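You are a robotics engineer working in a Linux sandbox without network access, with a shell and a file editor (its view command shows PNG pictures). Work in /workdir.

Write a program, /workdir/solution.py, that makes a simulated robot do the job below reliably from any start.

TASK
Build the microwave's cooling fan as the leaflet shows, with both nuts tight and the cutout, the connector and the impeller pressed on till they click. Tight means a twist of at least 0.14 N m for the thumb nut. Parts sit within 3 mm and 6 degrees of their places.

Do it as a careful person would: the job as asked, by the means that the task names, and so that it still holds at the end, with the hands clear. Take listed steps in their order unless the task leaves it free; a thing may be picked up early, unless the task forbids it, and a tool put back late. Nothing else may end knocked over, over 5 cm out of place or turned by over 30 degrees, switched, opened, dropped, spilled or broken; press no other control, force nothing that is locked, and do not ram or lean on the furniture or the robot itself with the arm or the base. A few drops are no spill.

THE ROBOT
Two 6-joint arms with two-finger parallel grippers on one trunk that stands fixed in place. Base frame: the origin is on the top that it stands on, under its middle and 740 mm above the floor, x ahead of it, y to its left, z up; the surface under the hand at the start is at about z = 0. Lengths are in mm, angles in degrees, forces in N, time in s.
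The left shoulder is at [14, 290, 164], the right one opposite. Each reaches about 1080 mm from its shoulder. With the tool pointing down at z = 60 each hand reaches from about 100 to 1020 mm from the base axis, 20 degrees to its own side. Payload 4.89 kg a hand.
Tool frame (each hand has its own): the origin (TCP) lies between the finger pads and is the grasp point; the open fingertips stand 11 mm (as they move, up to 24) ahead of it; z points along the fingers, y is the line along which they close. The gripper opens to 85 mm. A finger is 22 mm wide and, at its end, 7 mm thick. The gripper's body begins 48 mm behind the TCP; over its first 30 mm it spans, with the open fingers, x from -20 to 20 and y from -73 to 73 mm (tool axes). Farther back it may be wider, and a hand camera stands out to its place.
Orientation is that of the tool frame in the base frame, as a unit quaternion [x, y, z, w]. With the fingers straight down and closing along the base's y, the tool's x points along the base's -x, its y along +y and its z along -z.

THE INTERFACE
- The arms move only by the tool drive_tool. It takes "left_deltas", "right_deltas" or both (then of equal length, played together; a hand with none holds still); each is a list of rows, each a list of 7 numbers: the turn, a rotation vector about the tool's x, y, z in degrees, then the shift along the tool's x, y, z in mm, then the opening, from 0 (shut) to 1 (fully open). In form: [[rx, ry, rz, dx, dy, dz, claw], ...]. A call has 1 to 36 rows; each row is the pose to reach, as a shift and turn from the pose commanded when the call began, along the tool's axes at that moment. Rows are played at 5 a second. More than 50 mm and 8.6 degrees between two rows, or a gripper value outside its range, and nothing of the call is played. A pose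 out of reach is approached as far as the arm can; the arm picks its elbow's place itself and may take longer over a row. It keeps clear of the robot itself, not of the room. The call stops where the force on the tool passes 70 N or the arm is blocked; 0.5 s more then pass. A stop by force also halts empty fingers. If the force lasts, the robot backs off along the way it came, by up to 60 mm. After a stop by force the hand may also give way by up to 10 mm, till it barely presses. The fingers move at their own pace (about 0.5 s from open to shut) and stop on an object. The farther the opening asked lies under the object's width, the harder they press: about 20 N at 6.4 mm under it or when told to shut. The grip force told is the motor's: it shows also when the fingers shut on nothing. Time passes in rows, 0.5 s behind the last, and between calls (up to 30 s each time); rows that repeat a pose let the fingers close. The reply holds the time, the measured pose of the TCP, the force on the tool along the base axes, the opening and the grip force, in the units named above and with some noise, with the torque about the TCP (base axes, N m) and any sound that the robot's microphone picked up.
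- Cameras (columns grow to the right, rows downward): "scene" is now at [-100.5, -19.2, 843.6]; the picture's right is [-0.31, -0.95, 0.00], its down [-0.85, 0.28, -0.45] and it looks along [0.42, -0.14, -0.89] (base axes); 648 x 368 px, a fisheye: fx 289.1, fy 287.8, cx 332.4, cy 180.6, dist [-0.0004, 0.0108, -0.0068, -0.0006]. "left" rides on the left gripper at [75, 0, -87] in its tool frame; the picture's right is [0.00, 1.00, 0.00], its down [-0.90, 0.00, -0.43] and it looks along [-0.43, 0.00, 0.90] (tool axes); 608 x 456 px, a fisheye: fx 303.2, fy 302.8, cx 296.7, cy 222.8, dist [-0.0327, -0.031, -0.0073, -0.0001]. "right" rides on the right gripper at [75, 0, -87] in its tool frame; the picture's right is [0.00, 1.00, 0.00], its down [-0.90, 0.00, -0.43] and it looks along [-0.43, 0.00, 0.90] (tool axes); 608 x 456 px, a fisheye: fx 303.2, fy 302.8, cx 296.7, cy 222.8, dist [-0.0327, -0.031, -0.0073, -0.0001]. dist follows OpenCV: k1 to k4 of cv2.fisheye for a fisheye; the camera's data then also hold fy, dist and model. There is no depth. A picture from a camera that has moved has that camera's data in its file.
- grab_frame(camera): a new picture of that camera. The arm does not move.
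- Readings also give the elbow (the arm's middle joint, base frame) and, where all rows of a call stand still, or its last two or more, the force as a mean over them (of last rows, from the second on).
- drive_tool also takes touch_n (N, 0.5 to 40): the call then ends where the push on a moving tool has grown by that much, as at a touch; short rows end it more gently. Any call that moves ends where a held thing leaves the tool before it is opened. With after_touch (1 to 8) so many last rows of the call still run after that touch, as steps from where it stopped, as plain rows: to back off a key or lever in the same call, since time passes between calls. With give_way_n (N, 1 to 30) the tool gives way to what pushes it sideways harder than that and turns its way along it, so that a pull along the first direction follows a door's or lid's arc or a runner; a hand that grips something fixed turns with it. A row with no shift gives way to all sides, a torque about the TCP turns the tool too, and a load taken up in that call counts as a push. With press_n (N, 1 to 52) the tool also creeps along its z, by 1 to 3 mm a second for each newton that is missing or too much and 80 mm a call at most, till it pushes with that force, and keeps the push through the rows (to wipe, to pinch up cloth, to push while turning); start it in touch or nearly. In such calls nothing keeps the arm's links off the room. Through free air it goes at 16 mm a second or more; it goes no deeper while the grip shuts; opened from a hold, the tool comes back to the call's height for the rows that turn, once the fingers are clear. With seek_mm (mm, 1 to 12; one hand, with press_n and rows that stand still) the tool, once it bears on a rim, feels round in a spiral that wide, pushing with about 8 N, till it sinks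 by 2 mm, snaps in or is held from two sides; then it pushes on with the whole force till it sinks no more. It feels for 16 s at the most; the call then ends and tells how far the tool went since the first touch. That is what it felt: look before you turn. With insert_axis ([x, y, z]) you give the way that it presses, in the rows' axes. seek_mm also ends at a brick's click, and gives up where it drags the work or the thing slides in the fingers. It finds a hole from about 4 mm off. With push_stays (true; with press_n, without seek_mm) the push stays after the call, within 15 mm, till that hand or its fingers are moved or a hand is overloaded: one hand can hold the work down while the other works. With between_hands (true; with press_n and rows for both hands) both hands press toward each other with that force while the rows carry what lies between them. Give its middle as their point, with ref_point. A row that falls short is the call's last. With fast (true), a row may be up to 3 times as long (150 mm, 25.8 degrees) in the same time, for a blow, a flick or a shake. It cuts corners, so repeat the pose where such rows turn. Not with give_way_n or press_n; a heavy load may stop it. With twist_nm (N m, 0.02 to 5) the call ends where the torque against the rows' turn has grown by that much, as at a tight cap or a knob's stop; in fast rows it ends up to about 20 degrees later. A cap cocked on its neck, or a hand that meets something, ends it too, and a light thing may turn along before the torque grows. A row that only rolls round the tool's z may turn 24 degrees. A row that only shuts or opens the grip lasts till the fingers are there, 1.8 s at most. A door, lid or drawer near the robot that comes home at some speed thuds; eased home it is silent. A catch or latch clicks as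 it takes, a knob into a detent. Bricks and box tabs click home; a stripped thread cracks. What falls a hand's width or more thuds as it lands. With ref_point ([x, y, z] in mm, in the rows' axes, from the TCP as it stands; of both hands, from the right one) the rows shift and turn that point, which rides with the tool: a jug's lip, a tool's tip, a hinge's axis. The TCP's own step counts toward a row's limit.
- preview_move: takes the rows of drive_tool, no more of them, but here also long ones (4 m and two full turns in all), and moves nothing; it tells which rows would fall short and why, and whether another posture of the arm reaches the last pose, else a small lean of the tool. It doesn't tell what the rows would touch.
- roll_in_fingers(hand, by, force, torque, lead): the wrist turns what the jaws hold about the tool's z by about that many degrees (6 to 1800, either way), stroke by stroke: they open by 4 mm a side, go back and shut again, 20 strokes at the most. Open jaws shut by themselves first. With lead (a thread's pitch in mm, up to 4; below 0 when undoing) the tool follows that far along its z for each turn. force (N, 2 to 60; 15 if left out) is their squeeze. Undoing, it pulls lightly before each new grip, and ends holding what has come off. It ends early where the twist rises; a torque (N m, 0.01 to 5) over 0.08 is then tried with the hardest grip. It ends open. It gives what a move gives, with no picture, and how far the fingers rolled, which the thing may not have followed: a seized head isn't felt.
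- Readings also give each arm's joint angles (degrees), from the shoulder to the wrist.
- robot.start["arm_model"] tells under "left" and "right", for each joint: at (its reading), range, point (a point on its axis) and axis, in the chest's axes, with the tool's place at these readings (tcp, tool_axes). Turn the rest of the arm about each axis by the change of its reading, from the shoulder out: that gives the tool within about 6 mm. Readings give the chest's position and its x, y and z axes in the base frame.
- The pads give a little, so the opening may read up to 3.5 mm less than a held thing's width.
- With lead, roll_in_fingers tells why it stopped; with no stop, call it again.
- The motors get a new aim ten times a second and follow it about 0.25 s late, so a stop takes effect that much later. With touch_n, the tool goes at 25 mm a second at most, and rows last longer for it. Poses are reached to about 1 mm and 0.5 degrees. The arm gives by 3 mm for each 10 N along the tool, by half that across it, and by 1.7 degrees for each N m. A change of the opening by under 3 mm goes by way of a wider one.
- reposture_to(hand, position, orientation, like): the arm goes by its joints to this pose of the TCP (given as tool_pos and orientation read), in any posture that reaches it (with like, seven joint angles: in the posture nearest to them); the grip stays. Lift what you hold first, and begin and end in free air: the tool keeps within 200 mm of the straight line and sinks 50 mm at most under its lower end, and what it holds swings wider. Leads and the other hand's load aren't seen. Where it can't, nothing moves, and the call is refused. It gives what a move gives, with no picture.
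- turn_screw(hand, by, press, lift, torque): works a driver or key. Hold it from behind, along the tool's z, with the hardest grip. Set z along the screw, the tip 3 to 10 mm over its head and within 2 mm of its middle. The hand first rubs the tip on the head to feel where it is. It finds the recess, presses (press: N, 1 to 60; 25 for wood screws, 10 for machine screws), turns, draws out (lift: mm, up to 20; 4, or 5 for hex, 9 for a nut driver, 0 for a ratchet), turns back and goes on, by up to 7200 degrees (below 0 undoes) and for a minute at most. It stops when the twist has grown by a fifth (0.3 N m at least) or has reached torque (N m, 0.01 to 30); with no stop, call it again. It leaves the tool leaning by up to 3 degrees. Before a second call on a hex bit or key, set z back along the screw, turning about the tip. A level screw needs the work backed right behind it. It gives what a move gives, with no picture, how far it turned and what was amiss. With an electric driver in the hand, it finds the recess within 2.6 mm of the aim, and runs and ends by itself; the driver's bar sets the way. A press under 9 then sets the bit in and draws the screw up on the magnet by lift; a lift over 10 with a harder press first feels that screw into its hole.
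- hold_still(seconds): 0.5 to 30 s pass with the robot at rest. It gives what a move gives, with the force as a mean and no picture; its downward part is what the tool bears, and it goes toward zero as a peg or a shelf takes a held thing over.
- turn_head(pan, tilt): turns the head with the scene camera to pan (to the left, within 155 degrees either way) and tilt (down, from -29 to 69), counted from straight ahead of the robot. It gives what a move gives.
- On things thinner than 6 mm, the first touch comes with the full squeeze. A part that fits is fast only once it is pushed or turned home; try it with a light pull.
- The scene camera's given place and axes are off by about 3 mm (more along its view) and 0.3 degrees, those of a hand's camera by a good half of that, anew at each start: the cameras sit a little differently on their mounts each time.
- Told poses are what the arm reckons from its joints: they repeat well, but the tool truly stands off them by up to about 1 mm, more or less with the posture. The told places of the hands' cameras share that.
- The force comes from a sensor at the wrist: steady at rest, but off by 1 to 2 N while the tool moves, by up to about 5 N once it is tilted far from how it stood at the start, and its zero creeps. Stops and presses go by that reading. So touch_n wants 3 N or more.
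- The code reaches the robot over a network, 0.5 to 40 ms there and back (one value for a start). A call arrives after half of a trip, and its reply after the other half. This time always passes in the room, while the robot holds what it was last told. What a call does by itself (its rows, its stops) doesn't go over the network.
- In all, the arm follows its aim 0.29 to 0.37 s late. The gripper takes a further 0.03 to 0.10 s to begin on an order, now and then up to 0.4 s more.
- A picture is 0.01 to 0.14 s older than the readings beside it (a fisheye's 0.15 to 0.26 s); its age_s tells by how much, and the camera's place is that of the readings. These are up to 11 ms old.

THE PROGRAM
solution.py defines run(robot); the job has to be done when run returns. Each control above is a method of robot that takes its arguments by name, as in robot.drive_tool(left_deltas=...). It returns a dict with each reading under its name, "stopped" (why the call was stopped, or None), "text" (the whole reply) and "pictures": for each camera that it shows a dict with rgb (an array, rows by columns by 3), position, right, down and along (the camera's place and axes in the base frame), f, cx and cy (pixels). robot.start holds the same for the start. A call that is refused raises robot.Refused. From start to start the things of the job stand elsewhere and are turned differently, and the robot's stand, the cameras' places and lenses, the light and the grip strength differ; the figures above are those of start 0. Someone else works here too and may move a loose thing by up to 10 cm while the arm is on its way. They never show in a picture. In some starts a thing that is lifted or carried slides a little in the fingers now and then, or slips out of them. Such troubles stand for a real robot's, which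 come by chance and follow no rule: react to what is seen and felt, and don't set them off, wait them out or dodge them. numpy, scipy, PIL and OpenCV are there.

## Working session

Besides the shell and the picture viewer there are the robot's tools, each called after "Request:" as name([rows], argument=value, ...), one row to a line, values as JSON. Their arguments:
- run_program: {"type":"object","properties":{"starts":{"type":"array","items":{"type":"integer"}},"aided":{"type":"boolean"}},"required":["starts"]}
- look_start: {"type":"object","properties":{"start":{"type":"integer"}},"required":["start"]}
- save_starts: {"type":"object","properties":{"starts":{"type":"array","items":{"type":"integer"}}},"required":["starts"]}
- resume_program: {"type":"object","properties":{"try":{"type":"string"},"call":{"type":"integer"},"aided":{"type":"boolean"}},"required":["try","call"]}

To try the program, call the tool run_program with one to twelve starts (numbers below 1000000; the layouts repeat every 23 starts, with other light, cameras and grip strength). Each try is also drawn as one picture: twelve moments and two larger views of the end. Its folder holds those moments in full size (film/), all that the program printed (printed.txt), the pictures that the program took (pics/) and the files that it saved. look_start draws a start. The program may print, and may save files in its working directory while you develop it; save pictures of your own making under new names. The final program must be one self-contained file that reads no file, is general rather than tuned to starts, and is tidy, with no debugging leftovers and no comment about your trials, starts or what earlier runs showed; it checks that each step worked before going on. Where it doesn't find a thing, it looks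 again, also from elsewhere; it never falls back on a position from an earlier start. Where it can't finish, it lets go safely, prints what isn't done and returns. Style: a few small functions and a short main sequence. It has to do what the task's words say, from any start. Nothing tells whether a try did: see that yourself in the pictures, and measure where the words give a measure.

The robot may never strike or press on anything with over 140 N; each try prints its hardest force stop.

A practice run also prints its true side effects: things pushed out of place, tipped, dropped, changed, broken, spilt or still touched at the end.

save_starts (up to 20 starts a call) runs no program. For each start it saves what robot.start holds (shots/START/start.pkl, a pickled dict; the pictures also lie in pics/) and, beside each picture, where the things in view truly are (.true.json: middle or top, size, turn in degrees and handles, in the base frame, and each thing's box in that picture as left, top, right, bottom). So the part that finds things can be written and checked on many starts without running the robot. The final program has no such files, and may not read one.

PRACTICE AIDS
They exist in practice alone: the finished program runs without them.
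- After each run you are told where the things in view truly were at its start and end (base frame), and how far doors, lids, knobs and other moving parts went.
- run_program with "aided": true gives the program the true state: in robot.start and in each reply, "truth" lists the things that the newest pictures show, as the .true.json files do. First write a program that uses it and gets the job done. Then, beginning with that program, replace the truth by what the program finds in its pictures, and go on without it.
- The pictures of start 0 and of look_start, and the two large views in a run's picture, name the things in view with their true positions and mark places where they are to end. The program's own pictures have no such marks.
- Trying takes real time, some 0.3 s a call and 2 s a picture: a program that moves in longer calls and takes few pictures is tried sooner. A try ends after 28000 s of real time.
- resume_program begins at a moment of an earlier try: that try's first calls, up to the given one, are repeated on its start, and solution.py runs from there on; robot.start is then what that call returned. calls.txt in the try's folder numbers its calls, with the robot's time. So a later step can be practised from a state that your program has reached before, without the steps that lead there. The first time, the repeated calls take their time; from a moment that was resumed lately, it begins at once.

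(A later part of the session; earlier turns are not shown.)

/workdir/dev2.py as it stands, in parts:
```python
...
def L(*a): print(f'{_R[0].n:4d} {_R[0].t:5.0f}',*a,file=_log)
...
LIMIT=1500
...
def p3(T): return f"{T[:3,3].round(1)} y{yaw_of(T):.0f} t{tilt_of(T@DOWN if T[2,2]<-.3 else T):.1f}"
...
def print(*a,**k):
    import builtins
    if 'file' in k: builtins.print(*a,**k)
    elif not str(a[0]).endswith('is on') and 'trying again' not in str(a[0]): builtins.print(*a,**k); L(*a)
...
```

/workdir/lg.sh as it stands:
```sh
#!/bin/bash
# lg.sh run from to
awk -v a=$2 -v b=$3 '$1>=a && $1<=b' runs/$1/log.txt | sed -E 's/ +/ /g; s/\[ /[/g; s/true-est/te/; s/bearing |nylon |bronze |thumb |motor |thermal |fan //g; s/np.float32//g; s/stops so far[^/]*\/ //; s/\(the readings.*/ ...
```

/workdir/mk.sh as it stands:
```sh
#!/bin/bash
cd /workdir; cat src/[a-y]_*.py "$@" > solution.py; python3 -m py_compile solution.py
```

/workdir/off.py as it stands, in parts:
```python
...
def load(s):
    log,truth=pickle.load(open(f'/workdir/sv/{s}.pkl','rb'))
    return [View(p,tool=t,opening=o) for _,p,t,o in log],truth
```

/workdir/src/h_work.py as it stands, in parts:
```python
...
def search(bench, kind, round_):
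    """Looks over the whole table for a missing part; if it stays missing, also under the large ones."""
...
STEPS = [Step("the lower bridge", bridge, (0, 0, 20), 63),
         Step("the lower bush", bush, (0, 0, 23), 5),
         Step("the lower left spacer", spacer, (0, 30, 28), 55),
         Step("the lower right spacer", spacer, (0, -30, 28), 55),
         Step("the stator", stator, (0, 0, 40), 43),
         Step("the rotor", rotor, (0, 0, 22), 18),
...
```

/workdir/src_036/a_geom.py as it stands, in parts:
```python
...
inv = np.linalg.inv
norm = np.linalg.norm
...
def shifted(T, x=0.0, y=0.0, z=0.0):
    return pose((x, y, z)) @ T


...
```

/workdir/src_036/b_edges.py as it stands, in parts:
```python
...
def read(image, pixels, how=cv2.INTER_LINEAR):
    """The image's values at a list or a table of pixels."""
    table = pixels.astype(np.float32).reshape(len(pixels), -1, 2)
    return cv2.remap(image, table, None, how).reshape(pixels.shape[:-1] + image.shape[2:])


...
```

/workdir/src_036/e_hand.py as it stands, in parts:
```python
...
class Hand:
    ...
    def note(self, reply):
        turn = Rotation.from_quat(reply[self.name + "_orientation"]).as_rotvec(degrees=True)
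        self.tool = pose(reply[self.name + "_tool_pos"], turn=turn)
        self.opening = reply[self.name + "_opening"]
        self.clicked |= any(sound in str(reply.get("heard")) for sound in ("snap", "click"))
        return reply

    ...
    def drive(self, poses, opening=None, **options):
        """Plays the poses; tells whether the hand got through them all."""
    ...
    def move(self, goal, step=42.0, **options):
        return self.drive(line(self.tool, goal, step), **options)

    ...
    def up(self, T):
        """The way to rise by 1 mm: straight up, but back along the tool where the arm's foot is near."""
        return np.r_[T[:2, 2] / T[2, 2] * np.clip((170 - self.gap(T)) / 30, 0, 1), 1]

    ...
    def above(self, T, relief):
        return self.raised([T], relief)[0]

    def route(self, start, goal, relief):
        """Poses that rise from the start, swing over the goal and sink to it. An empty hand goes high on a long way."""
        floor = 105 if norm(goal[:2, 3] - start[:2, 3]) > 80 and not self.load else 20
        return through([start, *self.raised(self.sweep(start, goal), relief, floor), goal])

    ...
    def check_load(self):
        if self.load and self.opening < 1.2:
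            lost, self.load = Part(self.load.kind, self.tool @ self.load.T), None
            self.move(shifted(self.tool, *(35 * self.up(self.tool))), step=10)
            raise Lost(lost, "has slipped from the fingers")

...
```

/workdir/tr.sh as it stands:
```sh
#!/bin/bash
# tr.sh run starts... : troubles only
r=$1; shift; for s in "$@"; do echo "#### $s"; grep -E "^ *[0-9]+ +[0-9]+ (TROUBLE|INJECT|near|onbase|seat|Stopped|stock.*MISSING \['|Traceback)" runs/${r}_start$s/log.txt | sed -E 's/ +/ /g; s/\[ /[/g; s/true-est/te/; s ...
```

Request:
resume_program(try="036_start134", call=204, aided=true)

```text
start 134: the program ran to its end; ended at 475 s after 71 calls; force stops 0; side effects: none; picture: runs/037_start134/film.png
truly, at the start (base frame, mm): stator middle [286.0, 269.0, 17.0], turned -48.0 degrees; rotor middle [168.0, 345.0, 38.0], turned 81.0 degrees; bearing bridge middle [250.0, 42.0, 4.0], turned -53.0 degrees; bronze bush middle [140.0, -121.0, 6.0], turned -71.0 degrees; bearing bridge middle [165.0, 59.0, 4.0], turned 88.0 degrees; bronze bush middle [197.0, 306.0, 6.0], turned -29.0 degrees; nylon spacer middle [265.0, -260.0, 6.0], turned 73.0 degrees; nylon spacer middle [499.0, -4.0, 6.0], turned -7.0 degrees; nylon spacer middle [191.0, 184.0, 6.0], turned -178.0 degrees; nylon spacer middle [218.0, 348.0, 6.0], turned 93.0 degrees; fan shroud middle [248.0, -594.0, 52.0], turned 124.0 degrees; thumb nut middle [60.0, -315.0, 8.0], turned 25.0 degrees; thumb nut middle [271.0, -308.0, 8.0], turned -12.0 degrees; thermal cutout middle [192.0, -441.0, 9.0], turned 149.0 degrees; motor connector middle [457.0, -179.0, 9.0], turned 170.0 degrees; impeller middle [391.0, -381.0, 20.0], turned 179.0 degrees
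truly, at the end (base frame, mm): stator middle [313.0, -120.0, 50.0], turned -90.0 degrees; rotor middle [296.0, -120.0, 60.0], turned 154.0 degrees; bearing bridge middle [250.0, 42.0, 4.0], turned -53.0 degrees; bronze bush middle [197.0, 306.0, 6.0], turned -29.0 degrees; nylon spacer middle [191.0, 184.0, 6.0], turned -178.0 degrees; nylon spacer middle [218.0, 348.0, 6.0], turned 93.0 degrees; fan shroud middle [248.0, -594.0, 52.0], turned 124.0 degrees; thumb nut middle [271.0, -308.0, 8.0], turned -12.0 degrees; thermal cutout middle [192.0, -441.0, 9.0], turned 149.0 degrees; motor connector middle [457.0, -179.0, 9.0], turned 170.0 degrees; impeller middle [391.0, -381.0, 20.0], turned 179.0 degrees
```

```bash
cd /workdir; cut -c1-200 runs/037_start134/log.txt | head -50
```

```text
 204   361 ===== the rotor
 205   361 plan 0s rotor 27.8 left w 5 18 [174.7 340.3  72.5] y-35 t30.0 | [ 296.1 -113.3   94.5] y90 t30.0
 212   369 seen rotor [168.9 344.3   0. ] y0 t0.0 d [0. 0. 0.] sh 0.04 0.02 true-est [-52.9  -2.3 -23. ] tilt 90
 212   369 TROUBLE a rotor is not where it was
 222   384 near [169. 344.  38.] [('rotor', '[142.  368.5  13.6] y-133 t87.8', 1.31, 'true-est [ 0.   1.1 -0.1] tilt 90')] TRUTH []
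 222   384 plan 0s none
 222   384 plan 0s none
 223   384 plan 0s rotor 24.9 left w 16.2 29.2 [142.2 335.3  37.9] y-43 t44.6 | [252.4 150.6  47.1] y36 t0.0
 230   400 seen rotor [142.  369.8  13.4] y-131 t89.0 d [-0.   1.2 -0.2] sh 0.51 0.49 true-est [-0.9  0.8  0.9] tilt 90
 232   404    > left hand out of reach, approached as far as the arm can: row 7 (row 7: the arm would meet the robot's body; short by 7.0 mm and 0.0 degrees)
 234   406 TROUBLE the fingers did not get hold of a rotor
 234   406 plan 0s none
 234   406 plan 0s none
 235   406 plan 0s rotor 26.3 left w 16.2 29.2 [146.9 332.6  30.5] y-41 t59.5 | [252.4 150.6  47.1] y36 t0.0
 241   415 seen rotor [141.  369.7  14.2] y-130 t89.4 d [-0.9 -0.   0.8] sh 0.51 0.54 true-est [-0.8  1.5  0.4] tilt 90
 244   420 shut 16.0 [146.5 333.4  31. ] y-40 t59.5
 249   429 lower [2.1 0.5 0.4]
 251   432 setdown rotor [237.9 170.9  14.4] y126 t90.0
 253   437 plan 0s rotor 30.5 right w 5 18 [276.  110.9  28.8] y-54 t46.9 | [ 281.2 -120.4   93. ] y-0 t45.0
 259   448 seen rotor [237.5 169.5  13.9] y125 t88.7 d [-0.4 -1.5 -0.4] sh 0.46 0.61 true-est [-2.3  0.6  0.2] tilt 90
 262   454 shut 4.9 [274.3 109.8  29.5] y-55 t45.6
 267   462 sight d [ 0.3 -0.6  0. ] [ 0.2 -0.   0. ] sh 0.55 base [0.2 0.3] true-est [-0.3  0.3 -2. ] tilt 1
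 270   466 lower [0.4 0.3 1.7]
 274   469 confirm True 0.71 [1.1 0.7] true-est [-0.4  1.2  0. ] tilt 0
 275   475 END
```

```bash
cd /workdir && cat > dev4.py <<'E'
# ---- drops parts on purpose, while moving
_start=int(re.search(r'start(\d+)',os.getcwd()).group(1)) if 'start' in os.getcwd() else 0
_inject=eval(open('/workdir/inject.txt').read()).get(_start,{})
_ins=insert; LIMIT=1800
def insert(bench,hand,step,seat):
    f=_inject.pop(STEPS.index(step),None)
    if f is not None:
        relief=bench.relief(); goal=hand.above(shifted(hand.base@seat,z=step.entry+12)@inv(hand.load.T),relief)
        r=hand.route(hand.tool,goal,relief)[:36]; k=max(1,round(f*len(r)))
        rows=hand.rows(r[:k+2]); rows[k:,6]=min(hand.load.width+12,85)/85
        hand.note(hand.robot.drive_tool(**{hand.name+'_deltas':rows.tolist()}))
        L('INJECT',f,k,len(r),p3(hand.tool@hand.load.T)); hand.move(shifted(hand.tool,*(12*hand.up(hand.tool))),opening=min(hand.load.width+12,85)); hand.drive([hand.tool]*2,0); hand.check_load()
    return _ins(bench,hand,step,seat)
E
python3 - <<'E'
import random
random.seed(5)
starts=[116,117,141,119,143,123,149,157,135,136]
steps=list(range(16))+[0,1,2,3,5,6,7,9,10,11,12,13,9,10]; random.shuffle(steps)
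d={s:{k:round(random.uniform(.15,.6),2) for k in sorted(steps[3*i:3*i+3])} for i,s in enumerate(starts)}
open('inject.txt','w').write(str(d)); print(d)
E
./mk.sh dev.py dev2.py dev4.py
```

```text
{116: {4: 0.22, 12: 0.51, 13: 0.21}, 117: {2: 0.43, 9: 0.21, 10: 0.15}, 141: {10: 0.24, 12: 0.25}, 119: {1: 0.59, 6: 0.54, 9: 0.28}, 143: {2: 0.58, 6: 0.39, 15: 0.46}, 123: {1: 0.24, 3: 0.57, 5: 0.46}, 149: {0: 0.58, 7: 0.55, 14: 0.28}, 157: {0: 0.31, 5: 0.22, 13: 0.22}, 135: {7: 0.18, 11: 0.42}, 136: {3: 0.15, 8: 0.46, 9: 0.3}}
```

Request:
run_program(starts=[116,117,141,119,143,123,149,157,135,136], aided=true)

```text
start 116: the program ran to its end; ended at 1150 s after 635 calls; force stops 0; side effects: none; picture: runs/038_start116/film.png
truly, at the start (base frame, mm): stator middle [186.0, 142.0, 17.0], turned 83.0 degrees; rotor middle [152.0, 27.0, 38.0], turned -126.0 degrees; bearing bridge middle [235.0, 229.0, 4.0], turned 178.0 degrees; bronze bush middle [409.0, -21.0, 6.0], turned -177.0 degrees; bearing bridge middle [119.0, 298.0, 4.0], turned 23.0 degrees; bronze bush middle [209.0, 288.0, 6.0], turned 43.0 degrees; nylon spacer middle [260.0, 319.0, 6.0], turned -24.0 degrees; nylon spacer middle [391.0, 315.0, 6.0], turned -77.0 degrees; nylon spacer middle [471.0, 174.0, 6.0], turned -50.0 degrees; nylon spacer middle [154.0, -214.0, 6.0], turned -89.0 degrees; fan shroud middle [255.0, -596.0, 52.0], turned 173.0 degrees; thumb nut middle [156.0, -262.0, 8.0], turned 12.0 degrees; thumb nut middle [441.0, -84.0, 8.0], turned -36.0 degrees; thermal cutout middle [271.0, -284.0, 9.0], turned 46.0 degrees; motor connector middle [329.0, -354.0, 9.0], turned 144.0 degrees; impeller middle [227.0, -438.0, 30.0], turned -82.0 degrees
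truly, at the end (base frame, mm): stator middle [312.0, -120.0, 50.0], turned -90.0 degrees; rotor middle [295.0, -120.0, 60.0], turned -132.0 degrees; bearing bridge middle [295.0, -120.0, 72.0], turned 90.0 degrees; bronze bush middle [295.0, -120.0, 77.0], turned 60.0 degrees; fan shroud middle [289.0, -120.0, 72.0], turned -90.0 degrees; thumb nut middle [295.0, -150.0, 83.0], turned -67.0 degrees; thermal cutout middle [335.0, -109.0, 73.0], turned 90.0 degrees; motor connector middle [336.0, -132.0, 73.0], turned -90.0 degrees; impeller middle [295.0, -122.0, 106.0], turned -72.0 degrees

start 117: the program ran to its end; ended at 1420 s after 775 calls; force stops 0; side effects: none; picture: runs/038_start117/film.png
truly, at the start (base frame, mm): stator middle [295.0, 414.0, 17.0], turned -34.0 degrees; rotor middle [356.0, 330.0, 38.0], turned 106.0 degrees; bearing bridge middle [115.0, 38.0, 4.0], turned 69.0 degrees; bronze bush middle [497.0, 459.0, 6.0], turned -67.0 degrees; bearing bridge middle [88.0, 302.0, 4.0], turned 165.0 degrees; bronze bush middle [269.0, 257.0, 6.0], turned -141.0 degrees; nylon spacer middle [465.0, 138.0, 6.0], turned 112.0 degrees; nylon spacer middle [156.0, -42.0, 6.0], turned 55.0 degrees; nylon spacer middle [235.0, 293.0, 6.0], turned 148.0 degrees; nylon spacer middle [297.0, 309.0, 6.0], turned -131.0 degrees; fan shroud middle [245.0, -224.0, 51.0], turned -114.0 degrees; thumb nut middle [254.0, -103.0, 8.0], turned -89.0 degrees; thumb nut middle [114.0, 145.0, 8.0], turned -114.0 degrees; thermal cutout middle [410.0, -174.0, 9.0], turned 120.0 degrees; motor connector middle [373.0, -124.0, 9.0], turned 106.0 degrees; impeller middle [423.0, 70.0, 20.0], turned 31.0 degrees
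truly, at the end (base frame, mm): stator middle [312.0, 80.0, 50.0], turned -90.0 degrees; bearing bridge middle [295.0, 80.0, 72.0], turned -90.0 degrees; fan shroud middle [298.0, 75.0, 72.0], turned 30.0 degrees; thermal cutout middle [336.0, 92.0, 73.0], turned 91.0 degrees; motor connector middle [336.0, 69.0, 73.0], turned -90.0 degrees; impeller middle [297.0, 80.0, 106.0], turned 0.0 degrees

start 141: the program ran to its end; ended at 1079 s after 615 calls; force stops 0; side effects: none; picture: runs/038_start141/film.png
truly, at the start (base frame, mm): stator middle [306.0, 209.0, 19.0], turned 137.0 degrees; rotor middle [419.0, 119.0, 48.0], turned 169.0 degrees; bearing bridge middle [113.0, 284.0, 4.0], turned 85.0 degrees; bearing bridge middle [182.0, 244.0, 4.0], turned 127.0 degrees; bronze bush middle [534.0, 268.0, 6.0], turned -70.0 degrees; nylon spacer middle [146.0, 5.0, 6.0], turned -89.0 degrees; nylon spacer middle [406.0, -19.0, 6.0], turned 9.0 degrees; nylon spacer middle [207.0, 63.0, 6.0], turned -19.0 degrees; nylon spacer middle [406.0, 237.0, 6.0], turned -143.0 degrees; fan shroud middle [190.0, -587.0, 52.0], turned 83.0 degrees; thumb nut middle [273.0, -269.0, 8.0], turned 63.0 degrees; thermal cutout middle [139.0, -302.0, 9.0], turned -1.0 degrees; motor connector middle [415.0, -162.0, 9.0], turned -102.0 degrees; impeller middle [441.0, -449.0, 20.0], turned 10.0 degrees; leaflet middle [610.0, -116.0, 133.0], turned -90.0 degrees; motor rest middle [392.0, 102.0, 13.0], turned -88.0 degrees
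truly, at the end (base frame, mm): stator middle [312.0, -120.0, 50.0], turned -90.0 degrees; rotor middle [294.0, -120.0, 60.0], turned 164.0 degrees; bearing bridge middle [294.0, -120.0, 72.0], turned 90.0 degrees; bronze bush middle [294.0, -120.0, 77.0], turned -85.0 degrees; nylon spacer middle [295.0, -89.0, 62.0], turned 21.0 degrees; nylon spacer middle [295.0, -150.0, 62.0], turned -146.0 degrees; fan shroud middle [298.0, -126.0, 72.0], turned 30.0 degrees; thumb nut middle [295.0, -150.0, 83.0], turned -117.0 degrees; thumb nut middle [295.0, -90.0, 83.0], turned 12.0 degrees; thermal cutout middle [336.0, -109.0, 73.0], turned -90.0 degrees; motor connector middle [336.0, -132.0, 73.0], turned -90.0 degrees; impeller middle [296.0, -120.0, 106.0], turned 1.0 degrees

start 119: the program ran to its end; ended at 1164 s after 696 calls; force stops 0; side effects: none; picture: runs/038_start119/film.png
truly, at the start (base frame, mm): stator middle [269.0, 111.0, 17.0], turned -20.0 degrees; rotor middle [172.0, 172.0, 38.0], turned -67.0 degrees; bearing bridge middle [271.0, 182.0, 4.0], turned 9.0 degrees; bronze bush middle [158.0, -119.0, 6.0], turned 55.0 degrees; bearing bridge middle [165.0, 351.0, 4.0], turned -177.0 degrees; nylon spacer middle [109.0, -72.0, 6.0], turned 83.0 degrees; nylon spacer middle [175.0, -23.0, 6.0], turned 133.0 degrees; nylon spacer middle [334.0, 252.0, 6.0], turned -171.0 degrees; nylon spacer middle [136.0, 231.0, 6.0], turned -5.0 degrees; fan shroud middle [445.0, -591.0, 52.0], turned 147.0 degrees; thumb nut middle [59.0, -171.0, 8.0], turned -122.0 degrees; thumb nut middle [197.0, -286.0, 8.0], turned 148.0 degrees; thermal cutout middle [243.0, -254.0, 9.0], turned 30.0 degrees; motor connector middle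 [373.0, -323.0, 9.0], turned 45.0 degrees; impeller middle [409.0, -72.0, 21.0], turned 133.0 degrees; leaflet middle [635.0, -228.0, 133.0], turned -96.0 degrees
truly, at the end (base frame, mm): stator middle [312.0, -120.0, 50.0], turned -90.0 degrees; rotor middle [295.0, -120.0, 60.0], turned -79.0 degrees; bearing bridge middle [294.0, -120.0, 24.0], turned -90.0 degrees; bearing bridge middle [295.0, -120.0, 72.0], turned -90.0 degrees; bronze bush middle [295.0, -120.0, 77.0], turned 0.0 degrees; nylon spacer middle [294.0, -90.0, 62.0], turned 162.0 degrees; nylon spacer middle [295.0, -150.0, 62.0], turned -10.0 degrees; fan shroud middle [298.0, -114.0, 72.0], turned 150.0 degrees; thumb nut middle [295.0, -150.0, 83.0], turned -173.0 degrees; thumb nut middle [295.0, -90.0, 83.0], turned 61.0 degrees; thermal cutout middle [336.0, -109.0, 73.0], turned -90.0 degrees; motor connector middle [336.0, -132.0, 73.0], turned -90.0 degrees; impeller middle [293.0, -119.0, 106.0], turned 144.0 degrees

start 143: the program ran to its end; ended at 1110 s after 575 calls; force stops 0; side effects: none; picture: runs/038_start143/film.png
truly, at the start (base frame, mm): stator middle [177.0, -76.0, 24.0], turned 151.0 degrees; rotor middle [246.0, 313.0, 38.0], turned 144.0 degrees; bearing bridge middle [256.0, 63.0, 4.0], turned -138.0 degrees; bronze bush middle [465.0, 238.0, 6.0], turned -155.0 degrees; bronze bush middle [187.0, 38.0, 6.0], turned 176.0 degrees; nylon spacer middle [225.0, 207.0, 6.0], turned 20.0 degrees; fan shroud middle [416.0, -567.0, 52.0], turned 94.0 degrees; thumb nut middle [100.0, -190.0, 8.0], turned -59.0 degrees; thumb nut middle [267.0, -408.0, 8.0], turned 167.0 degrees; motor connector middle [373.0, -323.0, 9.0],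 turned 56.0 degrees; impeller middle [423.0, -398.0, 20.0], turned 145.0 degrees; motor rest middle [388.0, 115.0, 13.0], turned -90.0 degrees; peg stand middle [325.0, -395.0, 11.0], turned -90.0 degrees; motor lead middle [389.0, -258.0, 5.0]; leaflet middle [630.0, -121.0, 133.0], turned -85.0 degrees
truly, at the end (base frame, mm): stator middle [313.0, -120.0, 50.0], turned -89.0 degrees; rotor middle [295.0, -121.0, 60.0], turned -141.0 degrees; bearing bridge middle [295.0, -120.0, 24.0], turned -90.0 degrees; bronze bush middle [465.0, 238.0, 6.0], turned -155.0 degrees; bearing bridge middle [79.0, 288.0, 4.0], turned -133.0 degrees; nylon spacer middle [295.0, -90.0, 62.0], turned 64.0 degrees; nylon spacer middle [295.0, -90.0, 34.0], turned 12.0 degrees; nylon spacer middle [196.0, -72.0, 6.0], turned 42.0 degrees; fan shroud middle [416.0, -567.0, 52.0], turned 94.0 degrees; thumb nut middle [100.0, -190.0, 8.0], turned -59.0 degrees; thumb nut middle [267.0, -408.0, 8.0], turned 167.0 degrees; thermal cutout middle [130.0, -313.0, 9.0], turned 159.0 degrees; motor connector middle [373.0, -323.0, 9.0], turned 56.0 degrees; impeller middle [423.0, -398.0, 20.0], turned 145.0 degrees
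Stopped: a nylon spacer cannot be reached. Not done: the upper right spacer, the upper bridge, the upper bush, the left thumb nut, the right thumb nut, the connector, the cutout, the impeller, the shroud.

start 123: the program ran to its end; ended at 1800 s after 951 calls; force stops 0; side effects: fan shroud is still touched; picture: runs/038_start123/film.png
truly, at the start (base frame, mm): stator middle [169.0, 151.0, 17.0], turned -4.0 degrees; rotor middle [333.0, 260.0, 48.0], turned -120.0 degrees; bearing bridge middle [166.0, 64.0, 4.0], turned -2.0 degrees; bronze bush middle [266.0, 368.0, 6.0], turned 21.0 degrees; bearing bridge middle [104.0, 198.0, 4.0], turned 103.0 degrees; bronze bush middle [161.0, 19.0, 6.0], turned 117.0 degrees; nylon spacer middle [177.0, -59.0, 6.0], turned -142.0 degrees; nylon spacer middle [244.0, 213.0, 6.0], turned -12.0 degrees; nylon spacer middle [274.0, 199.0, 6.0], turned 174.0 degrees; nylon spacer middle [504.0, 80.0, 6.0], turned 156.0 degrees; fan shroud middle [230.0, -515.0, 52.0], turned 43.0 degrees; thumb nut middle [136.0, -134.0, 8.0], turned 67.0 degrees; thermal cutout middle [410.0, -405.0, 9.0], turned -27.0 degrees; motor connector middle [351.0, -248.0, 9.0], turned -131.0 degrees; impeller middle [421.0, -26.0, 20.0], turned 95.0 degrees; leaflet middle [640.0, -51.0, 133.0], turned -89.0 degrees
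truly, at the end (base frame, mm): stator middle [313.0, -70.0, 50.0], turned -90.0 degrees; rotor middle [295.0, -70.0, 60.0], turned 44.0 degrees; bronze bush middle [295.0, -70.0, 77.0], turned 85.0 degrees; bearing bridge middle [294.0, -70.0, 72.0], turned 90.0 degrees; fan shroud middle [230.0, -515.0, 52.0], turned 43.0 degrees; thumb nut middle [295.0, -100.0, 83.0], turned -8.0 degrees; thumb nut middle [295.0, -40.0, 83.0], turned 14.0 degrees; thermal cutout middle [336.0, -58.0, 73.0], turned 90.0 degrees; motor connector middle [336.0, -81.0, 73.0], turned -91.0 degrees; impeller middle [296.0, -68.0, 106.0], turned 72.0 degrees; peg stand middle [325.0, -345.0, 11.0], turned -90.0 degrees; motor lead middle [404.0, -125.0, 39.0]
too long

start 149: the program ran to its end; ended at 1801 s after 870 calls; force stops 0; side effects: none; picture: runs/038_start149/film.png
truly, at the start (base frame, mm): stator middle [176.0, -31.0, 25.0], turned 109.0 degrees; rotor middle [241.0, 242.0, 38.0], turned -94.0 degrees; bearing bridge middle [42.0, 211.0, 4.0], turned 40.0 degrees; bronze bush middle [222.0, 319.0, 6.0], turned -159.0 degrees; bearing bridge middle [133.0, 24.0, 4.0], turned -97.0 degrees; bronze bush middle [132.0, 301.0, 6.0], turned 13.0 degrees; nylon spacer middle [307.0, 14.0, 6.0], turned -8.0 degrees; nylon spacer middle [409.0, -86.0, 6.0], turned 127.0 degrees; nylon spacer middle [259.0, 95.0, 6.0], turned 23.0 degrees; fan shroud middle [195.0, -549.0, 52.0], turned 35.0 degrees; thumb nut middle [144.0, -183.0, 8.0], turned -143.0 degrees; thumb nut middle [172.0, -323.0, 8.0], turned -104.0 degrees; motor connector middle [282.0, -248.0, 9.0], turned 93.0 degrees; impeller middle [391.0, -99.0, 21.0], turned 158.0 degrees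; leaflet middle [638.0, -173.0, 133.0], turned -98.0 degrees; motor rest middle [388.0, 115.0, 13.0], turned -90.0 degrees
truly, at the end (base frame, mm): stator middle [312.0, -120.0, 50.0], turned -90.0 degrees; rotor middle [295.0, -120.0, 60.0], turned -107.0 degrees; bearing bridge middle [294.0, -120.0, 24.0], turned -90.0 degrees; bearing bridge middle [295.0, -120.0, 72.0], turned -90.0 degrees; bronze bush middle [295.0, -120.0, 77.0], turned 1.0 degrees; nylon spacer middle [295.0, -90.0, 34.0], turned 129.0 degrees; nylon spacer middle [295.0, -90.0, 62.0], turned 28.0 degrees; fan shroud middle [195.0, -549.0, 52.0], turned 35.0 degrees; thumb nut middle [295.0, -90.0, 83.0], turned 175.0 degrees; thumb nut middle [295.0, -150.0, 83.0], turned 94.0 degrees; thermal cutout middle [336.0, -109.0, 73.0], turned -89.0 degrees; motor connector middle [336.0, -132.0, 73.0], turned -91.0 degrees; impeller middle [392.0, -228.0, 37.0], turned -155.0 degrees; peg stand middle [325.0, -395.0, 11.0], turned -90.0 degrees
too long

start 157: the program ran to its end; ended at 1135 s after 644 calls; force stops 0; side effects: none; picture: runs/038_start157/film.png
truly, at the start (base frame, mm): stator middle [287.0, 269.0, 17.0], turned -48.0 degrees; bearing bridge middle [250.0, 42.0, 4.0], turned -53.0 degrees; bronze bush middle [140.0, -121.0, 6.0], turned -71.0 degrees; bearing bridge middle [165.0, 59.0, 4.0], turned 88.0 degrees; nylon spacer middle [265.0, -260.0, 6.0], turned 73.0 degrees; nylon spacer middle [499.0, -4.0, 6.0], turned -7.0 degrees; nylon spacer middle [191.0, 183.0, 6.0], turned -178.0 degrees; fan shroud middle [248.0, -594.0, 52.0], turned 124.0 degrees; thumb nut middle [60.0, -315.0, 8.0], turned 25.0 degrees; thumb nut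 middle [271.0, -308.0, 8.0], turned -12.0 degrees; thermal cutout middle [192.0, -441.0, 9.0], turned 149.0 degrees; motor connector middle [457.0, -179.0, 9.0], turned 170.0 degrees; impeller middle [391.0, -381.0, 20.0], turned 179.0 degrees; leaflet middle [632.0, -165.0, 133.0], turned -91.0 degrees; motor rest middle [388.0, 115.0, 13.0], turned -90.0 degrees; peg stand middle [345.0, -400.0, 11.0], turned -98.0 degrees
truly, at the end (base frame, mm): stator middle [312.0, -120.0, 50.0], turned -89.0 degrees; rotor middle [295.0, -120.0, 60.0], turned 107.0 degrees; bearing bridge middle [295.0, -120.0, 72.0], turned -90.0 degrees; bronze bush middle [296.0, -120.0, 77.0], turned 59.0 degrees; fan shroud middle [298.0, -114.0, 72.0], turned 150.0 degrees; thumb nut middle [295.0, -150.0, 83.0], turned 170.0 degrees; thumb nut middle [295.0, -90.0, 83.0], turned -110.0 degrees; thermal cutout middle [336.0, -108.0, 73.0], turned 90.0 degrees; motor connector middle [336.0, -131.0, 73.0], turned -90.0 degrees; impeller middle [294.0, -121.0, 106.0], turned -144.0 degrees

start 135: the program ran to its end; ended at 1115 s after 652 calls; force stops 0; side effects: none; picture: runs/038_start135/film.png
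truly, at the start (base frame, mm): stator middle [416.0, -142.0, 22.0], turned 99.0 degrees; rotor middle [209.0, 163.0, 38.0], turned 110.0 degrees; bearing bridge middle [299.0, 40.0, 4.0], turned 95.0 degrees; bronze bush middle [473.0, 105.0, 6.0], turned -85.0 degrees; bearing bridge middle [237.0, 282.0, 4.0], turned 120.0 degrees; bronze bush middle [133.0, -11.0, 6.0], turned -14.0 degrees; nylon spacer middle [480.0, -86.0, 6.0], turned -115.0 degrees; nylon spacer middle [138.0, 90.0, 6.0], turned 95.0 degrees; nylon spacer middle [54.0, 212.0, 6.0], turned 88.0 degrees; fan shroud middle [322.0, -556.0, 52.0], turned 92.0 degrees; thumb nut middle [214.0, 43.0, 8.0], turned 137.0 degrees; thumb nut middle [157.0, -276.0, 8.0], turned -135.0 degrees; thermal cutout middle [176.0, -434.0, 9.0], turned -64.0 degrees; motor connector middle [256.0, -366.0, 9.0], turned -155.0 degrees; impeller middle [190.0, -130.0, 21.0], turned -22.0 degrees; leaflet middle [645.0, 3.0, 133.0], turned -92.0 degrees
truly, at the end (base frame, mm): stator middle [313.0, -120.0, 50.0], turned -90.0 degrees; rotor middle [295.0, -120.0, 60.0], turned 109.0 degrees; bearing bridge middle [295.0, -120.0, 24.0], turned 90.0 degrees; bronze bush middle [295.0, -120.0, 77.0], turned -90.0 degrees; bearing bridge middle [295.0, -120.0, 72.0], turned 90.0 degrees; nylon spacer middle [294.0, -90.0, 62.0], turned -109.0 degrees; fan shroud middle [298.0, -115.0, 72.0], turned 150.0 degrees; thumb nut middle [295.0, -90.0, 83.0], turned 92.0 degrees; thumb nut middle [295.0, -150.0, 83.0], turned 143.0 degrees; thermal cutout middle [336.0, -109.0, 73.0], turned -89.0 degrees; impeller middle [297.0, -120.0, 106.0], turned 0.0 degrees

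start 136: the program ran to its end; ended at 1801 s after 813 calls; force stops 0; side effects: none; picture: runs/038_start136/film.png
truly, at the start (base frame, mm): stator middle [348.0, 286.0, 30.0], turned 27.0 degrees; rotor middle [261.0, 343.0, 38.0], turned 117.0 degrees; bearing bridge middle [410.0, -51.0, 4.0], turned 140.0 degrees; bearing bridge middle [201.0, 457.0, 4.0], turned 97.0 degrees; bronze bush middle [275.0, 412.0, 6.0], turned 153.0 degrees; nylon spacer middle [408.0, 41.0, 6.0], turned -125.0 degrees; nylon spacer middle [121.0, 171.0, 6.0], turned 13.0 degrees; nylon spacer middle [139.0, 95.0, 6.0], turned -82.0 degrees; nylon spacer middle [223.0, 114.0, 6.0], turned 150.0 degrees; fan shroud middle [363.0, -441.0, 52.0], turned -9.0 degrees; thumb nut middle [208.0, 165.0, 8.0], turned -53.0 degrees; thumb nut middle [89.0, -113.0, 8.0], turned 108.0 degrees; thermal cutout middle [240.0, -236.0, 9.0], turned -60.0 degrees; motor connector middle [384.0, -171.0, 9.0], turned -48.0 degrees; impeller middle [396.0, -268.0, 20.0], turned 6.0 degrees; leaflet middle [562.0, 22.0, 133.0], turned -90.0 degrees
truly, at the end (base frame, mm): stator middle [313.0, -20.0, 50.0], turned -89.0 degrees; rotor middle [295.0, -21.0, 60.0], turned -177.0 degrees; bearing bridge middle [295.0, -20.0, 24.0], turned 90.0 degrees; bearing bridge middle [304.0, 58.0, 30.0], turned 94.0 degrees; bronze bush middle [275.0, 412.0, 6.0], turned 153.0 degrees; nylon spacer middle [295.0, 10.0, 62.0], turned -109.0 degrees; nylon spacer middle [295.0, -50.0, 62.0], turned -1.0 degrees; nylon spacer middle [295.0, 10.0, 34.0], turned -99.0 degrees; fan shroud middle [363.0, -441.0, 52.0], turned -9.0 degrees; thumb nut middle [208.0, 165.0, 8.0],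 turned -53.0 degrees; thumb nut middle [89.0, -113.0, 8.0], turned 108.0 degrees; motor connector middle [384.0, -171.0, 9.0], turned -48.0 degrees; impeller middle [463.0, -300.0, 20.0], turned 0.0 degrees; peg stand middle [348.0, -282.0, 11.0], turned -82.0 degrees; motor lead middle [428.0, -130.0, 5.0]; leaflet middle [562.0, 22.0, 133.0], turned -90.0 degrees
too long
```

```bash
cd /workdir; N=26 ./tr.sh 038 143 123 149 136 | head -110
```

```text
#### 143
 126 243 INJECT 0.58 5 9 [263.9 -80.9 88. ] y57 t0.3
 129 247 TROUBLE a spacer has slipped from the fingers
 139 260 near [264. -81. 106.] [] TRUTH [([196.0, -72.0, 6.0], 90)]
 151 282 onbase 6s spacer [] TRUTH [([146.0, 221.0, 6.0], 0), ([225.0, 207.0, 6.0], 0), ([196.0, -72.0, 6.0], 90), ([118.0, 163.0, 6.0], 0)]
 261 485 INJECT 0.39 8 21 [188.4 68.3 58.9] y16 t0.2
 264 489 TROUBLE a spacer has slipped from the fingers
 274 501 near [188. 68. 77.] [('spacer#0', '[217.2 137.5 0. ] y113 t0.0', 1.55, 'te [-0.2 0.5 0. ] tilt 90 dyaw -90'), ('spacer', '[195.3 -72.8 -0. ] 
 283 524 TROUBLE a spacer lies otherwise than it seemed
 319 582 near [280. 160. 13.] [('spacer', '[278.2 157.9 0. ] y0 t0.0', 1.55, 'te [-0.2 0.1 0.2] tilt 0')] TRUTH []
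 344 622 TROUBLE a spacer cannot be reached
 355 646 near [195. -72. 6.] [('spacer#0', '[195.1 -73.2 0. ] y135 t0.0', 1.49, 'te [0.9 1.2 0. ] tilt 90 dyaw -3')] TRUTH []
 355 646 TROUBLE a spacer cannot be reached
 364 662 near [195. -73. 6.] [('spacer#0', '[195.3 -72.8 -0. ] y133 t0.0', 1.48, 'te [0.7 0.8 0. ] tilt 90 dyaw -1')] TRUTH []
 364 662 TROUBLE a spacer cannot be reached
 373 678 near [195. -73. 6.] [('spacer#0', '[195.1 -73.2 -0. ] y130 t0.0', 1.5, 'te [0.9 1.2 0. ] tilt 90 dyaw 2')] TRUTH []
 373 678 TROUBLE a spacer cannot be reached
 415 776 TROUBLE a spacer cannot be reached
 424 792 near [196. -72. 6.] [('spacer#0', '[195.3 -73. -0. ] y133 t0.0', 1.49, 'te [0.7 1. 0. ] tilt 90 dyaw -1')] TRUTH []
 424 792 TROUBLE a spacer cannot be reached
 433 808 near [195. -73. 6.] [('spacer#0', '[195.2 -73. 0. ] y129 t0.0', 1.48, 'te [0.8 1. 0. ] tilt 90 dyaw 3')] TRUTH []
 436 817 TROUBLE a spacer cannot be reached
 445 832 near [195. -73. 6.] [('spacer#0', '[195.1 -73. -0. ] y137 t0.0', 1.47, 'te [0.9 1. 0. ] tilt 90 dyaw -5')] TRUTH []
 450 841 TROUBLE a spacer cannot be reached
 491 934 TROUBLE a spacer cannot be reached
 500 949 near [195. -73. 6.] [('spacer#0', '[194.9 -72.9 -0. ] y135 t0.0', 1.47, 'te [1.1 0.9 0. ] tilt 90 dyaw -3')] TRUTH []
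 500 949 TROUBLE a spacer cannot be reached
#### 123
 101 203 INJECT 0.24 2 7 [245.4 -28.6 78.7] y70 t0.3
 104 206 TROUBLE a bush has slipped from the fingers
 114 219 near [245. -29. 97.] [('bush', '[170.8 0.6 -0. ] y-0 t0.0', 1.54, 'te [2.2 -0.6 0.2] tilt 180')] TRUTH []
 122 229 TROUBLE a bush is not where it was
 132 251 near [171. 1. 6.] [('bush', '[219.2 59.1 -0. ] y-0 t0.0', 1.49, 'te [-0.2 0.9 0.2] tilt 180')] TRUTH []
 192 347 INJECT 0.57 7 12 [312.7 -31. 101.1] y-57 t0.3
 195 350 TROUBLE a spacer has slipped from the fingers
 206 372 near [313. -31. 119.] [('spacer', '[316.7 48.4 0. ] y-0 t0.0', 1.58, 'te [1.3 -0.4 0.2] tilt 0')] TRUTH []
 266 469 INJECT 0.46 6 13 [351.3 64.5 62.1] y-45 t0.1
 269 472 TROUBLE a rotor has slipped from the fingers
 279 486 near [351. 65. 112.] [('rotor', '[347.5 57.9 9.1] y-100 t75.1', 1.16, 'te [0.1 1.2 1.2] tilt 69')] TRUTH []
 293 520 onbase 8s rotor [] TRUTH [([341.0, 23.0, 20.0], 69)]
 315 560 TROUBLE a rotor has slipped from the fingers
 325 580 near [341. 22. 49.] [('rotor', '[347.2 33.5 -0. ] y-0 t0.0', 1.07, 'te [-0.2 -10.5 -17. ] tilt 68')] TRUTH []
 339 622 onbase 9s rotor [] TRUTH [([347.0, 23.0, 21.0], 68)]
 347 644 TROUBLE a rotor is not where it was
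 357 664 near [347. 33. 38.] [] TRUTH [([347.0, 23.0, 21.0], 68)]
 395 736 stock MISSING ['rotor']
 407 786 onbase 10s rotor [] TRUTH [([347.0, 23.0, 21.0], 68)]
 435 835 near [422. -28. 21.] [('rotor', '[352.4 12.4 15.1] y97 t98.4', 1.06, 'te [-0.6 -26.6 11.4] tilt 68')] TRUTH []
 444 867 TROUBLE a rotor is not where it was
 482 926 stock MISSING ['rotor']
 492 974 near [348. 50. 10.] [] TRUTH [([347.0, 23.0, 21.0], 68)]
 529 1046 stock MISSING ['rotor']
 541 1096 onbase 9s rotor [('rotor', '[350.5 57.8 8.1] y-98 t69.4', 1.11, 'te [1.6 0.4 -0.5] tilt 68')] TRUTH [([347.0, 23.0, 21.0], 68)]
 756 1477 TROUBLE a nut has slipped from the fingers
#### 149
 96 198 INJECT 0.58 5 9 [277.6 -97.2 101.7] y-1 t0.3
 99 202 TROUBLE a bridge has slipped from the fingers
 109 214 near [278. -98. 118.] [] TRUTH [([230.0, -27.0, 27.0], 134)]
 121 265 onbase 41s bridge [] TRUTH [([42.0, 211.0, 4.0], 0), ([230.0, -27.0, 27.0], 134)]
 301 587 INJECT 0.55 8 15 [253.7 -4.6 78.2] y-75 t0.2
 304 590 TROUBLE a spacer has slipped from the fingers
 315 612 near [254. -4. 96.] [('bridge', '[240.4 -13.8 0. ] y5 t0.0', 1.19, 'te [-1.4 1.8 11. ] tilt 163 dyaw -4'), ('spacer', '[221.8 71.5 -0. ] y-0 
 348 685 TROUBLE a bridge is not where it was
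 358 700 near [240. -14. 4.] [] TRUTH [([295.0, -120.0, 24.0], 0), ([239.0, -12.0, 15.0], 163)]
 409 837 TROUBLE a bridge is not where it was
 418 852 near [240. -13. 4.] [('bridge#0', '[240.5 -13.9 0. ] y-85 t0.0', 1.01, 'te [-1.5 1.8 11. ] tilt 163 dyaw 86')] TRUTH []
 432 902 TROUBLE a bridge is not where it was
 441 917 near [240. -14. 4.] [('bridge#0', '[240.8 -13.6 0. ] y95 t0.0', 1.02, 'te [-1.8 1.6 11. ] tilt 163 dyaw 86')] TRUTH []
 455 966 TROUBLE a bridge is not where it was
 493 1031 stock MISSING ['bridge']
 502 1077 near [241. -14. 4.] [('bridge#0', '[240.8 -13.3 0. ] y-85 t0.0', 1.02, 'te [-1.8 1.3 11. ] tilt 163 dyaw 86')] TRUTH []
 546 1177 near [220. 120. 43.] [('bridge', '[187. 142.5 -0. ] y-96 t0.0', 1.49, 'te [1. 1.5 0. ] tilt 0 dyaw 0')] TRUTH []
 554 1190 TROUBLE a bridge is not where it was
 564 1205 near [187. 142. 4.] [('bridge', '[95.2 159. -0. ] y84 t0.0', 1.52, 'te [0.8 1. 0. ] tilt 0 dyaw 0')] TRUTH []
 822 1684 INJECT 0.28 3 9 [363.2 -197. 84.4] y-18 t0.3
 825 1688 TROUBLE a impeller has slipped from the fingers
 835 1701 near [363. -197. 116.] [] TRUTH [([392.0, -228.0, 37.0], 39)]
 847 1741 onbase 20s impeller [] TRUTH [([392.0, -228.0, 37.0], 39)]
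#### 136
 148 273 INJECT 0.15 1 8 [253.3 63.5 53. ] y-66 t0.1
 151 276 TROUBLE a spacer has slipped from the fingers
 161 290 near [253. 64. 71.] [('spacer', '[224.6 115. -0. ] y-0 t0.0', 1.6, 'te [-0.6 -0. 0.2] tilt 0')] TRUTH []
 325 531 INJECT 0.46 4 8 [299.9 13.8 114.6] y178 t0.3
 328 535 TROUBLE a bridge has slipped from the fingers
 338 549 near [300. 14. 130.] [] TRUTH [([295.0, -20.0, 24.0], 0), ([304.0, 58.0, 30.0], 90)]
 352 607 onbase 33s bridge [] TRUTH [([295.0, -20.0, 24.0], 0), ([304.0, 58.0, 30.0], 90)]
 390 695 stock MISSING ['bridge']
 402 745 onbase 37s bridge [] TRUTH [([295.0, -20.0, 24.0], 0), ([304.0, 58.0, 30.0], 90)]
 430 812 near [394. -269. 21.] [] TRUTH []
 468 900 stock MISSING ['bridge']
 481 953 onbase 40s bridge [] TRUTH [([295.0, -20.0, 24.0], 0), ([304.0, 58.0, 30.0], 90)]
 509 1018 near [461. -361. 20.] [] TRUTH []
 547 1082 stock MISSING ['bridge']
 559 1132 onbase 35s bridge [] TRUTH [([295.0, -20.0, 24.0], 0), ([304.0, 58.0, 30.0], 90)]
 587 1199 near [441. -261. 20.] [] TRUTH []
 625 1283 stock MISSING ['bridge']
 638 1336 onbase 39s bridge [] TRUTH [([295.0, -20.0, 24.0], 0), ([304.0, 58.0, 30.0], 90)]
 666 1404 near [319. -201. 20.] [] TRUTH [([295.0, -20.0, 24.0], 0), ([304.0, 58.0, 30.0], 90)]
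 704 1491 stock MISSING ['bridge']
 716 1541 onbase 36s bridge [] TRUTH [([295.0, -20.0, 24.0], 0), ([304.0, 58.0, 30.0], 90)]
 744 1606 near [460. -301. 20.] [] TRUTH []
 782 1693 stock MISSING ['bridge']
 795 1746 onbase 38s bridge [] TRUTH [([295.0, -20.0, 24.0], 0), ([304.0, 58.0, 30.0], 90)]
```

```bash
cd /workdir && cat > e35.py <<'E'
import glob,re,numpy as np
for f in sorted(glob.glob('runs/02[78]_start*/log.txt')+glob.glob('runs/03*_start*/log.txt')):
    ls=open(f).read().split('\n'); base=None
    for i,l in enumerate(ls):
        m=re.search(r'cal left True \S+ \[(.*?)\]',l) or re.search(r'cal left True \[(.*?)\]',l)
        if m: base=np.array(m.group(1).split(),float)
        if 'slipped' in l and not any('INJECT' in x for x in ls[i-3:i]):
            sh=next((x for x in ls[i::-1] if ' shut ' in x),''); row=next((re.search(r'row \d+',x).group(0) for x in ls[i:i-3:-1] if 'left the tool' in x),'-')
            nr=next((x for x in ls[i:i+4] if ' near ' in x),''); m=re.search(r'near \[(.*?)\]',nr); ms=re.search(r'\[(.*?)\]',sh)
            if m and base is not None:
                at=np.array(m.group(1).split(),float); p=np.array(ms.group(1).split(),float)
                print(f[5:-8],l.split()[0],l.split()[5] if 'has' not in l.split()[5] else l.split()[4],row,'calls after shut',int(l.split()[0])-int(sh.split()[0]),'z',at[2],'from pick %.0f'%np.linalg.norm(at[:2]-p[:2]),'to base %.0f'%np.linalg.norm(at[:2]-base[:2]))
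E
python3 e35.py | head -40; ./lg.sh 038_start123 279 345 190 | head -30;  ./lg.sh 038_start123 735 800 190 | head -24
```

```text
027_start11 72 impeller row 18 calls after shut 3 z 57.0 from pick 428 to base 466
027_start11 142 bridge row 7 calls after shut 2 z 94.0 from pick 141 to base 80
027_start23 340 nut - calls after shut 1 z 22.0 from pick 0 to base 139
027_start23 412 nut row 8 calls after shut 3 z 45.0 from pick 151 to base 172
028_start21 186 rotor - calls after shut 3 z 89.0 from pick 366 to base 1
028_start21 433 nut row 9 calls after shut 3 z 106.0 from pick 216 to base 30
030_start11 513 nut row 8 calls after shut 4 z 48.0 from pick 119 to base 183
031_start103 529 cutout row 9 calls after shut 4 z 49.0 from pick 168 to base 143
032_start94 288 bridge row 3 calls after shut 2 z 15.0 from pick 0 to base 290
032_start96 242 rotor row 12 calls after shut 3 z 139.0 from pick 314 to base 2
032_start99 351 nut row 3 calls after shut 2 z 22.0 from pick 1 to base 184
035_start96 560 nut row 10 calls after shut 3 z 96.0 from pick 200 to base 57
035_start96 634 nut row 2 calls after shut 4 z 46.0 from pick 241 to base 216
036_start134 204 rotor row 8 calls after shut 3 z 82.0 from pick 128 to base 354
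038_start117 660 impeller row 7 calls after shut 3 z 144.0 from pick 127 to base 12
038_start117 726 shroud row 14 calls after shut 3 z 160.0 from pick 379 to base 133
038_start123 315 rotor row 3 calls after shut 4 z 49.0 from pick 19 to base 103
038_start123 756 nut row 11 calls after shut 4 z 46.0 from pick 98 to base 217
038_start123 781 nut row 10 calls after shut 4 z 47.0 from pick 155 to base 177
 279 486 near [351. 65. 112.] [('rotor', '[347.5 57.9 9.1] y-100 t75.1', 1.16, 'te [0.1 1.2 1.2] tilt 69')] TRUTH []
 293 520 onbase 8s rotor [] TRUTH [([341.0, 23.0, 20.0], 69)]
 293 520 plan 0s none
 294 520 plan 1s rotor 36.8 right w 28.8 41.8 [337.7 27. 33.5] y84 t20.3 | [464.1 -195.4 37.3] y-75 t60.0
 301 540 seen rotor [346.1 58.4 6.7] y-100 t69.6 d [-1.3 0.5 -2.4] sh 0.58 0.64 te [1.2 -0.3 0.1] tilt 69
 301 540 plan 1s none
 302 540 plan 1s rotor 16.8 right w 28.8 41.8 [338.7 41.9 31.3] y-95 t25.0 | [448.9 -186.7 31.9] y31 t0.0
 308 551 seen rotor [345.8 57.1 6. ] y-100 t67.6 d [-0.3 -1.2 -0.7] sh 0.59 0.47 te [0.8 0.6 -0.5] tilt 69
 311 556 shut 29.7 [339.1 41.3 30.3] y-94 t26.8
 314 558 > stopped in row 3 (right hand): the held thing left the tool
 315 560 TROUBLE a rotor has slipped from the fingers
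 325 580 near [341. 22. 49.] [('rotor', '[347.2 33.5 -0. ] y-0 t0.0', 1.07, 'te [-0.2 -10.5 -17. ] tilt 68')] TRUTH []
 339 622 onbase 9s rotor [] TRUTH [([347.0, 23.0, 21.0], 68)]
 340 622 plan 1s rotor 7.5 right w 14.6 27.6 [347.2 33.5 59.8] y43 t0.0 | [295.1 -70.3 81.8] y45 t0.0
 735 1438 > fingers rolled: 9.0 / strokes: 2 / stopped: the twist at the wrist rose to the torque asked for
 737 1452 > fingers rolled: 1.0 / strokes: 2 / stopped: the twist at the wrist rose to the torque asked for
 741 1455 confirm True 0.93 [0.6 -0.5] te [1.4 -0.5 -0.5] tilt 0
 741 1455 ===== the right nut
 741 1455 plan 0s none
 742 1455 plan 0s nut 26.2 right w 20 33 [87.7 -302.9 26.6] y77 t45.0 | [420. -304.3 26.6] y90 t45.0
 749 1466 seen nut [84. -319.3 -0. ] y-0 t0.0 d [-0.1 -1.1 -0. ] sh 0.71 0.75 te [1. 0.3 0.5] tilt 0
 752 1472 shut 20.7 [87.6 -304.2 26.6] y77 t45.2
 755 1476 > stopped in row 11 (right hand): the held thing left the tool
 756 1477 TROUBLE a nut has slipped from the fingers
 766 1490 near [165. -244. 46.] [('nut', '[112.1 -269.2 0. ] y0 t0.0', 1.43, 'te [-0.1 -0.8 0.5] tilt 0')] TRUTH []
 766 1490 plan 0s none
 767 1490 plan 0s nut 16.9 right w 20 33 [114.5 -265.6 34.9] y56 t30.0 | [422.1 -316.3 34.9] y60 t30.0
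 774 1503 seen nut [111. -269.3 -0. ] y0 t0.0 d [-1.1 -0.1 -0. ] sh 0.86 0.73 te [1. -0.7 0.5] tilt 0
 777 1510 shut 20.5 [114. -265.6 34.6] y56 t29.9
 780 1513 > stopped in row 10 (right hand): the held thing left the tool
 781 1515 TROUBLE a nut has slipped from the fingers
 791 1528 near [268. -245. 47.] [('nut', '[154.7 -249.3 -0. ] y-0 t0.0', 1.56, 'te [0.3 -0.7 0.5] tilt 0')] TRUTH []
 791 1528 plan 0s none
 792 1528 plan 0s nut 13.8 right w 20 33 [154.5 -249.5 34.6] y46 t15.0 | [419.8 -320.2 34.6] y45 t15.0
 799 1541 seen nut [154. -249.6 -0. ] y-0 t0.0 d [-0.7 -0.3 -0. ] sh 0.85 0.81 te [1. -0.4 0.5] tilt 0
```

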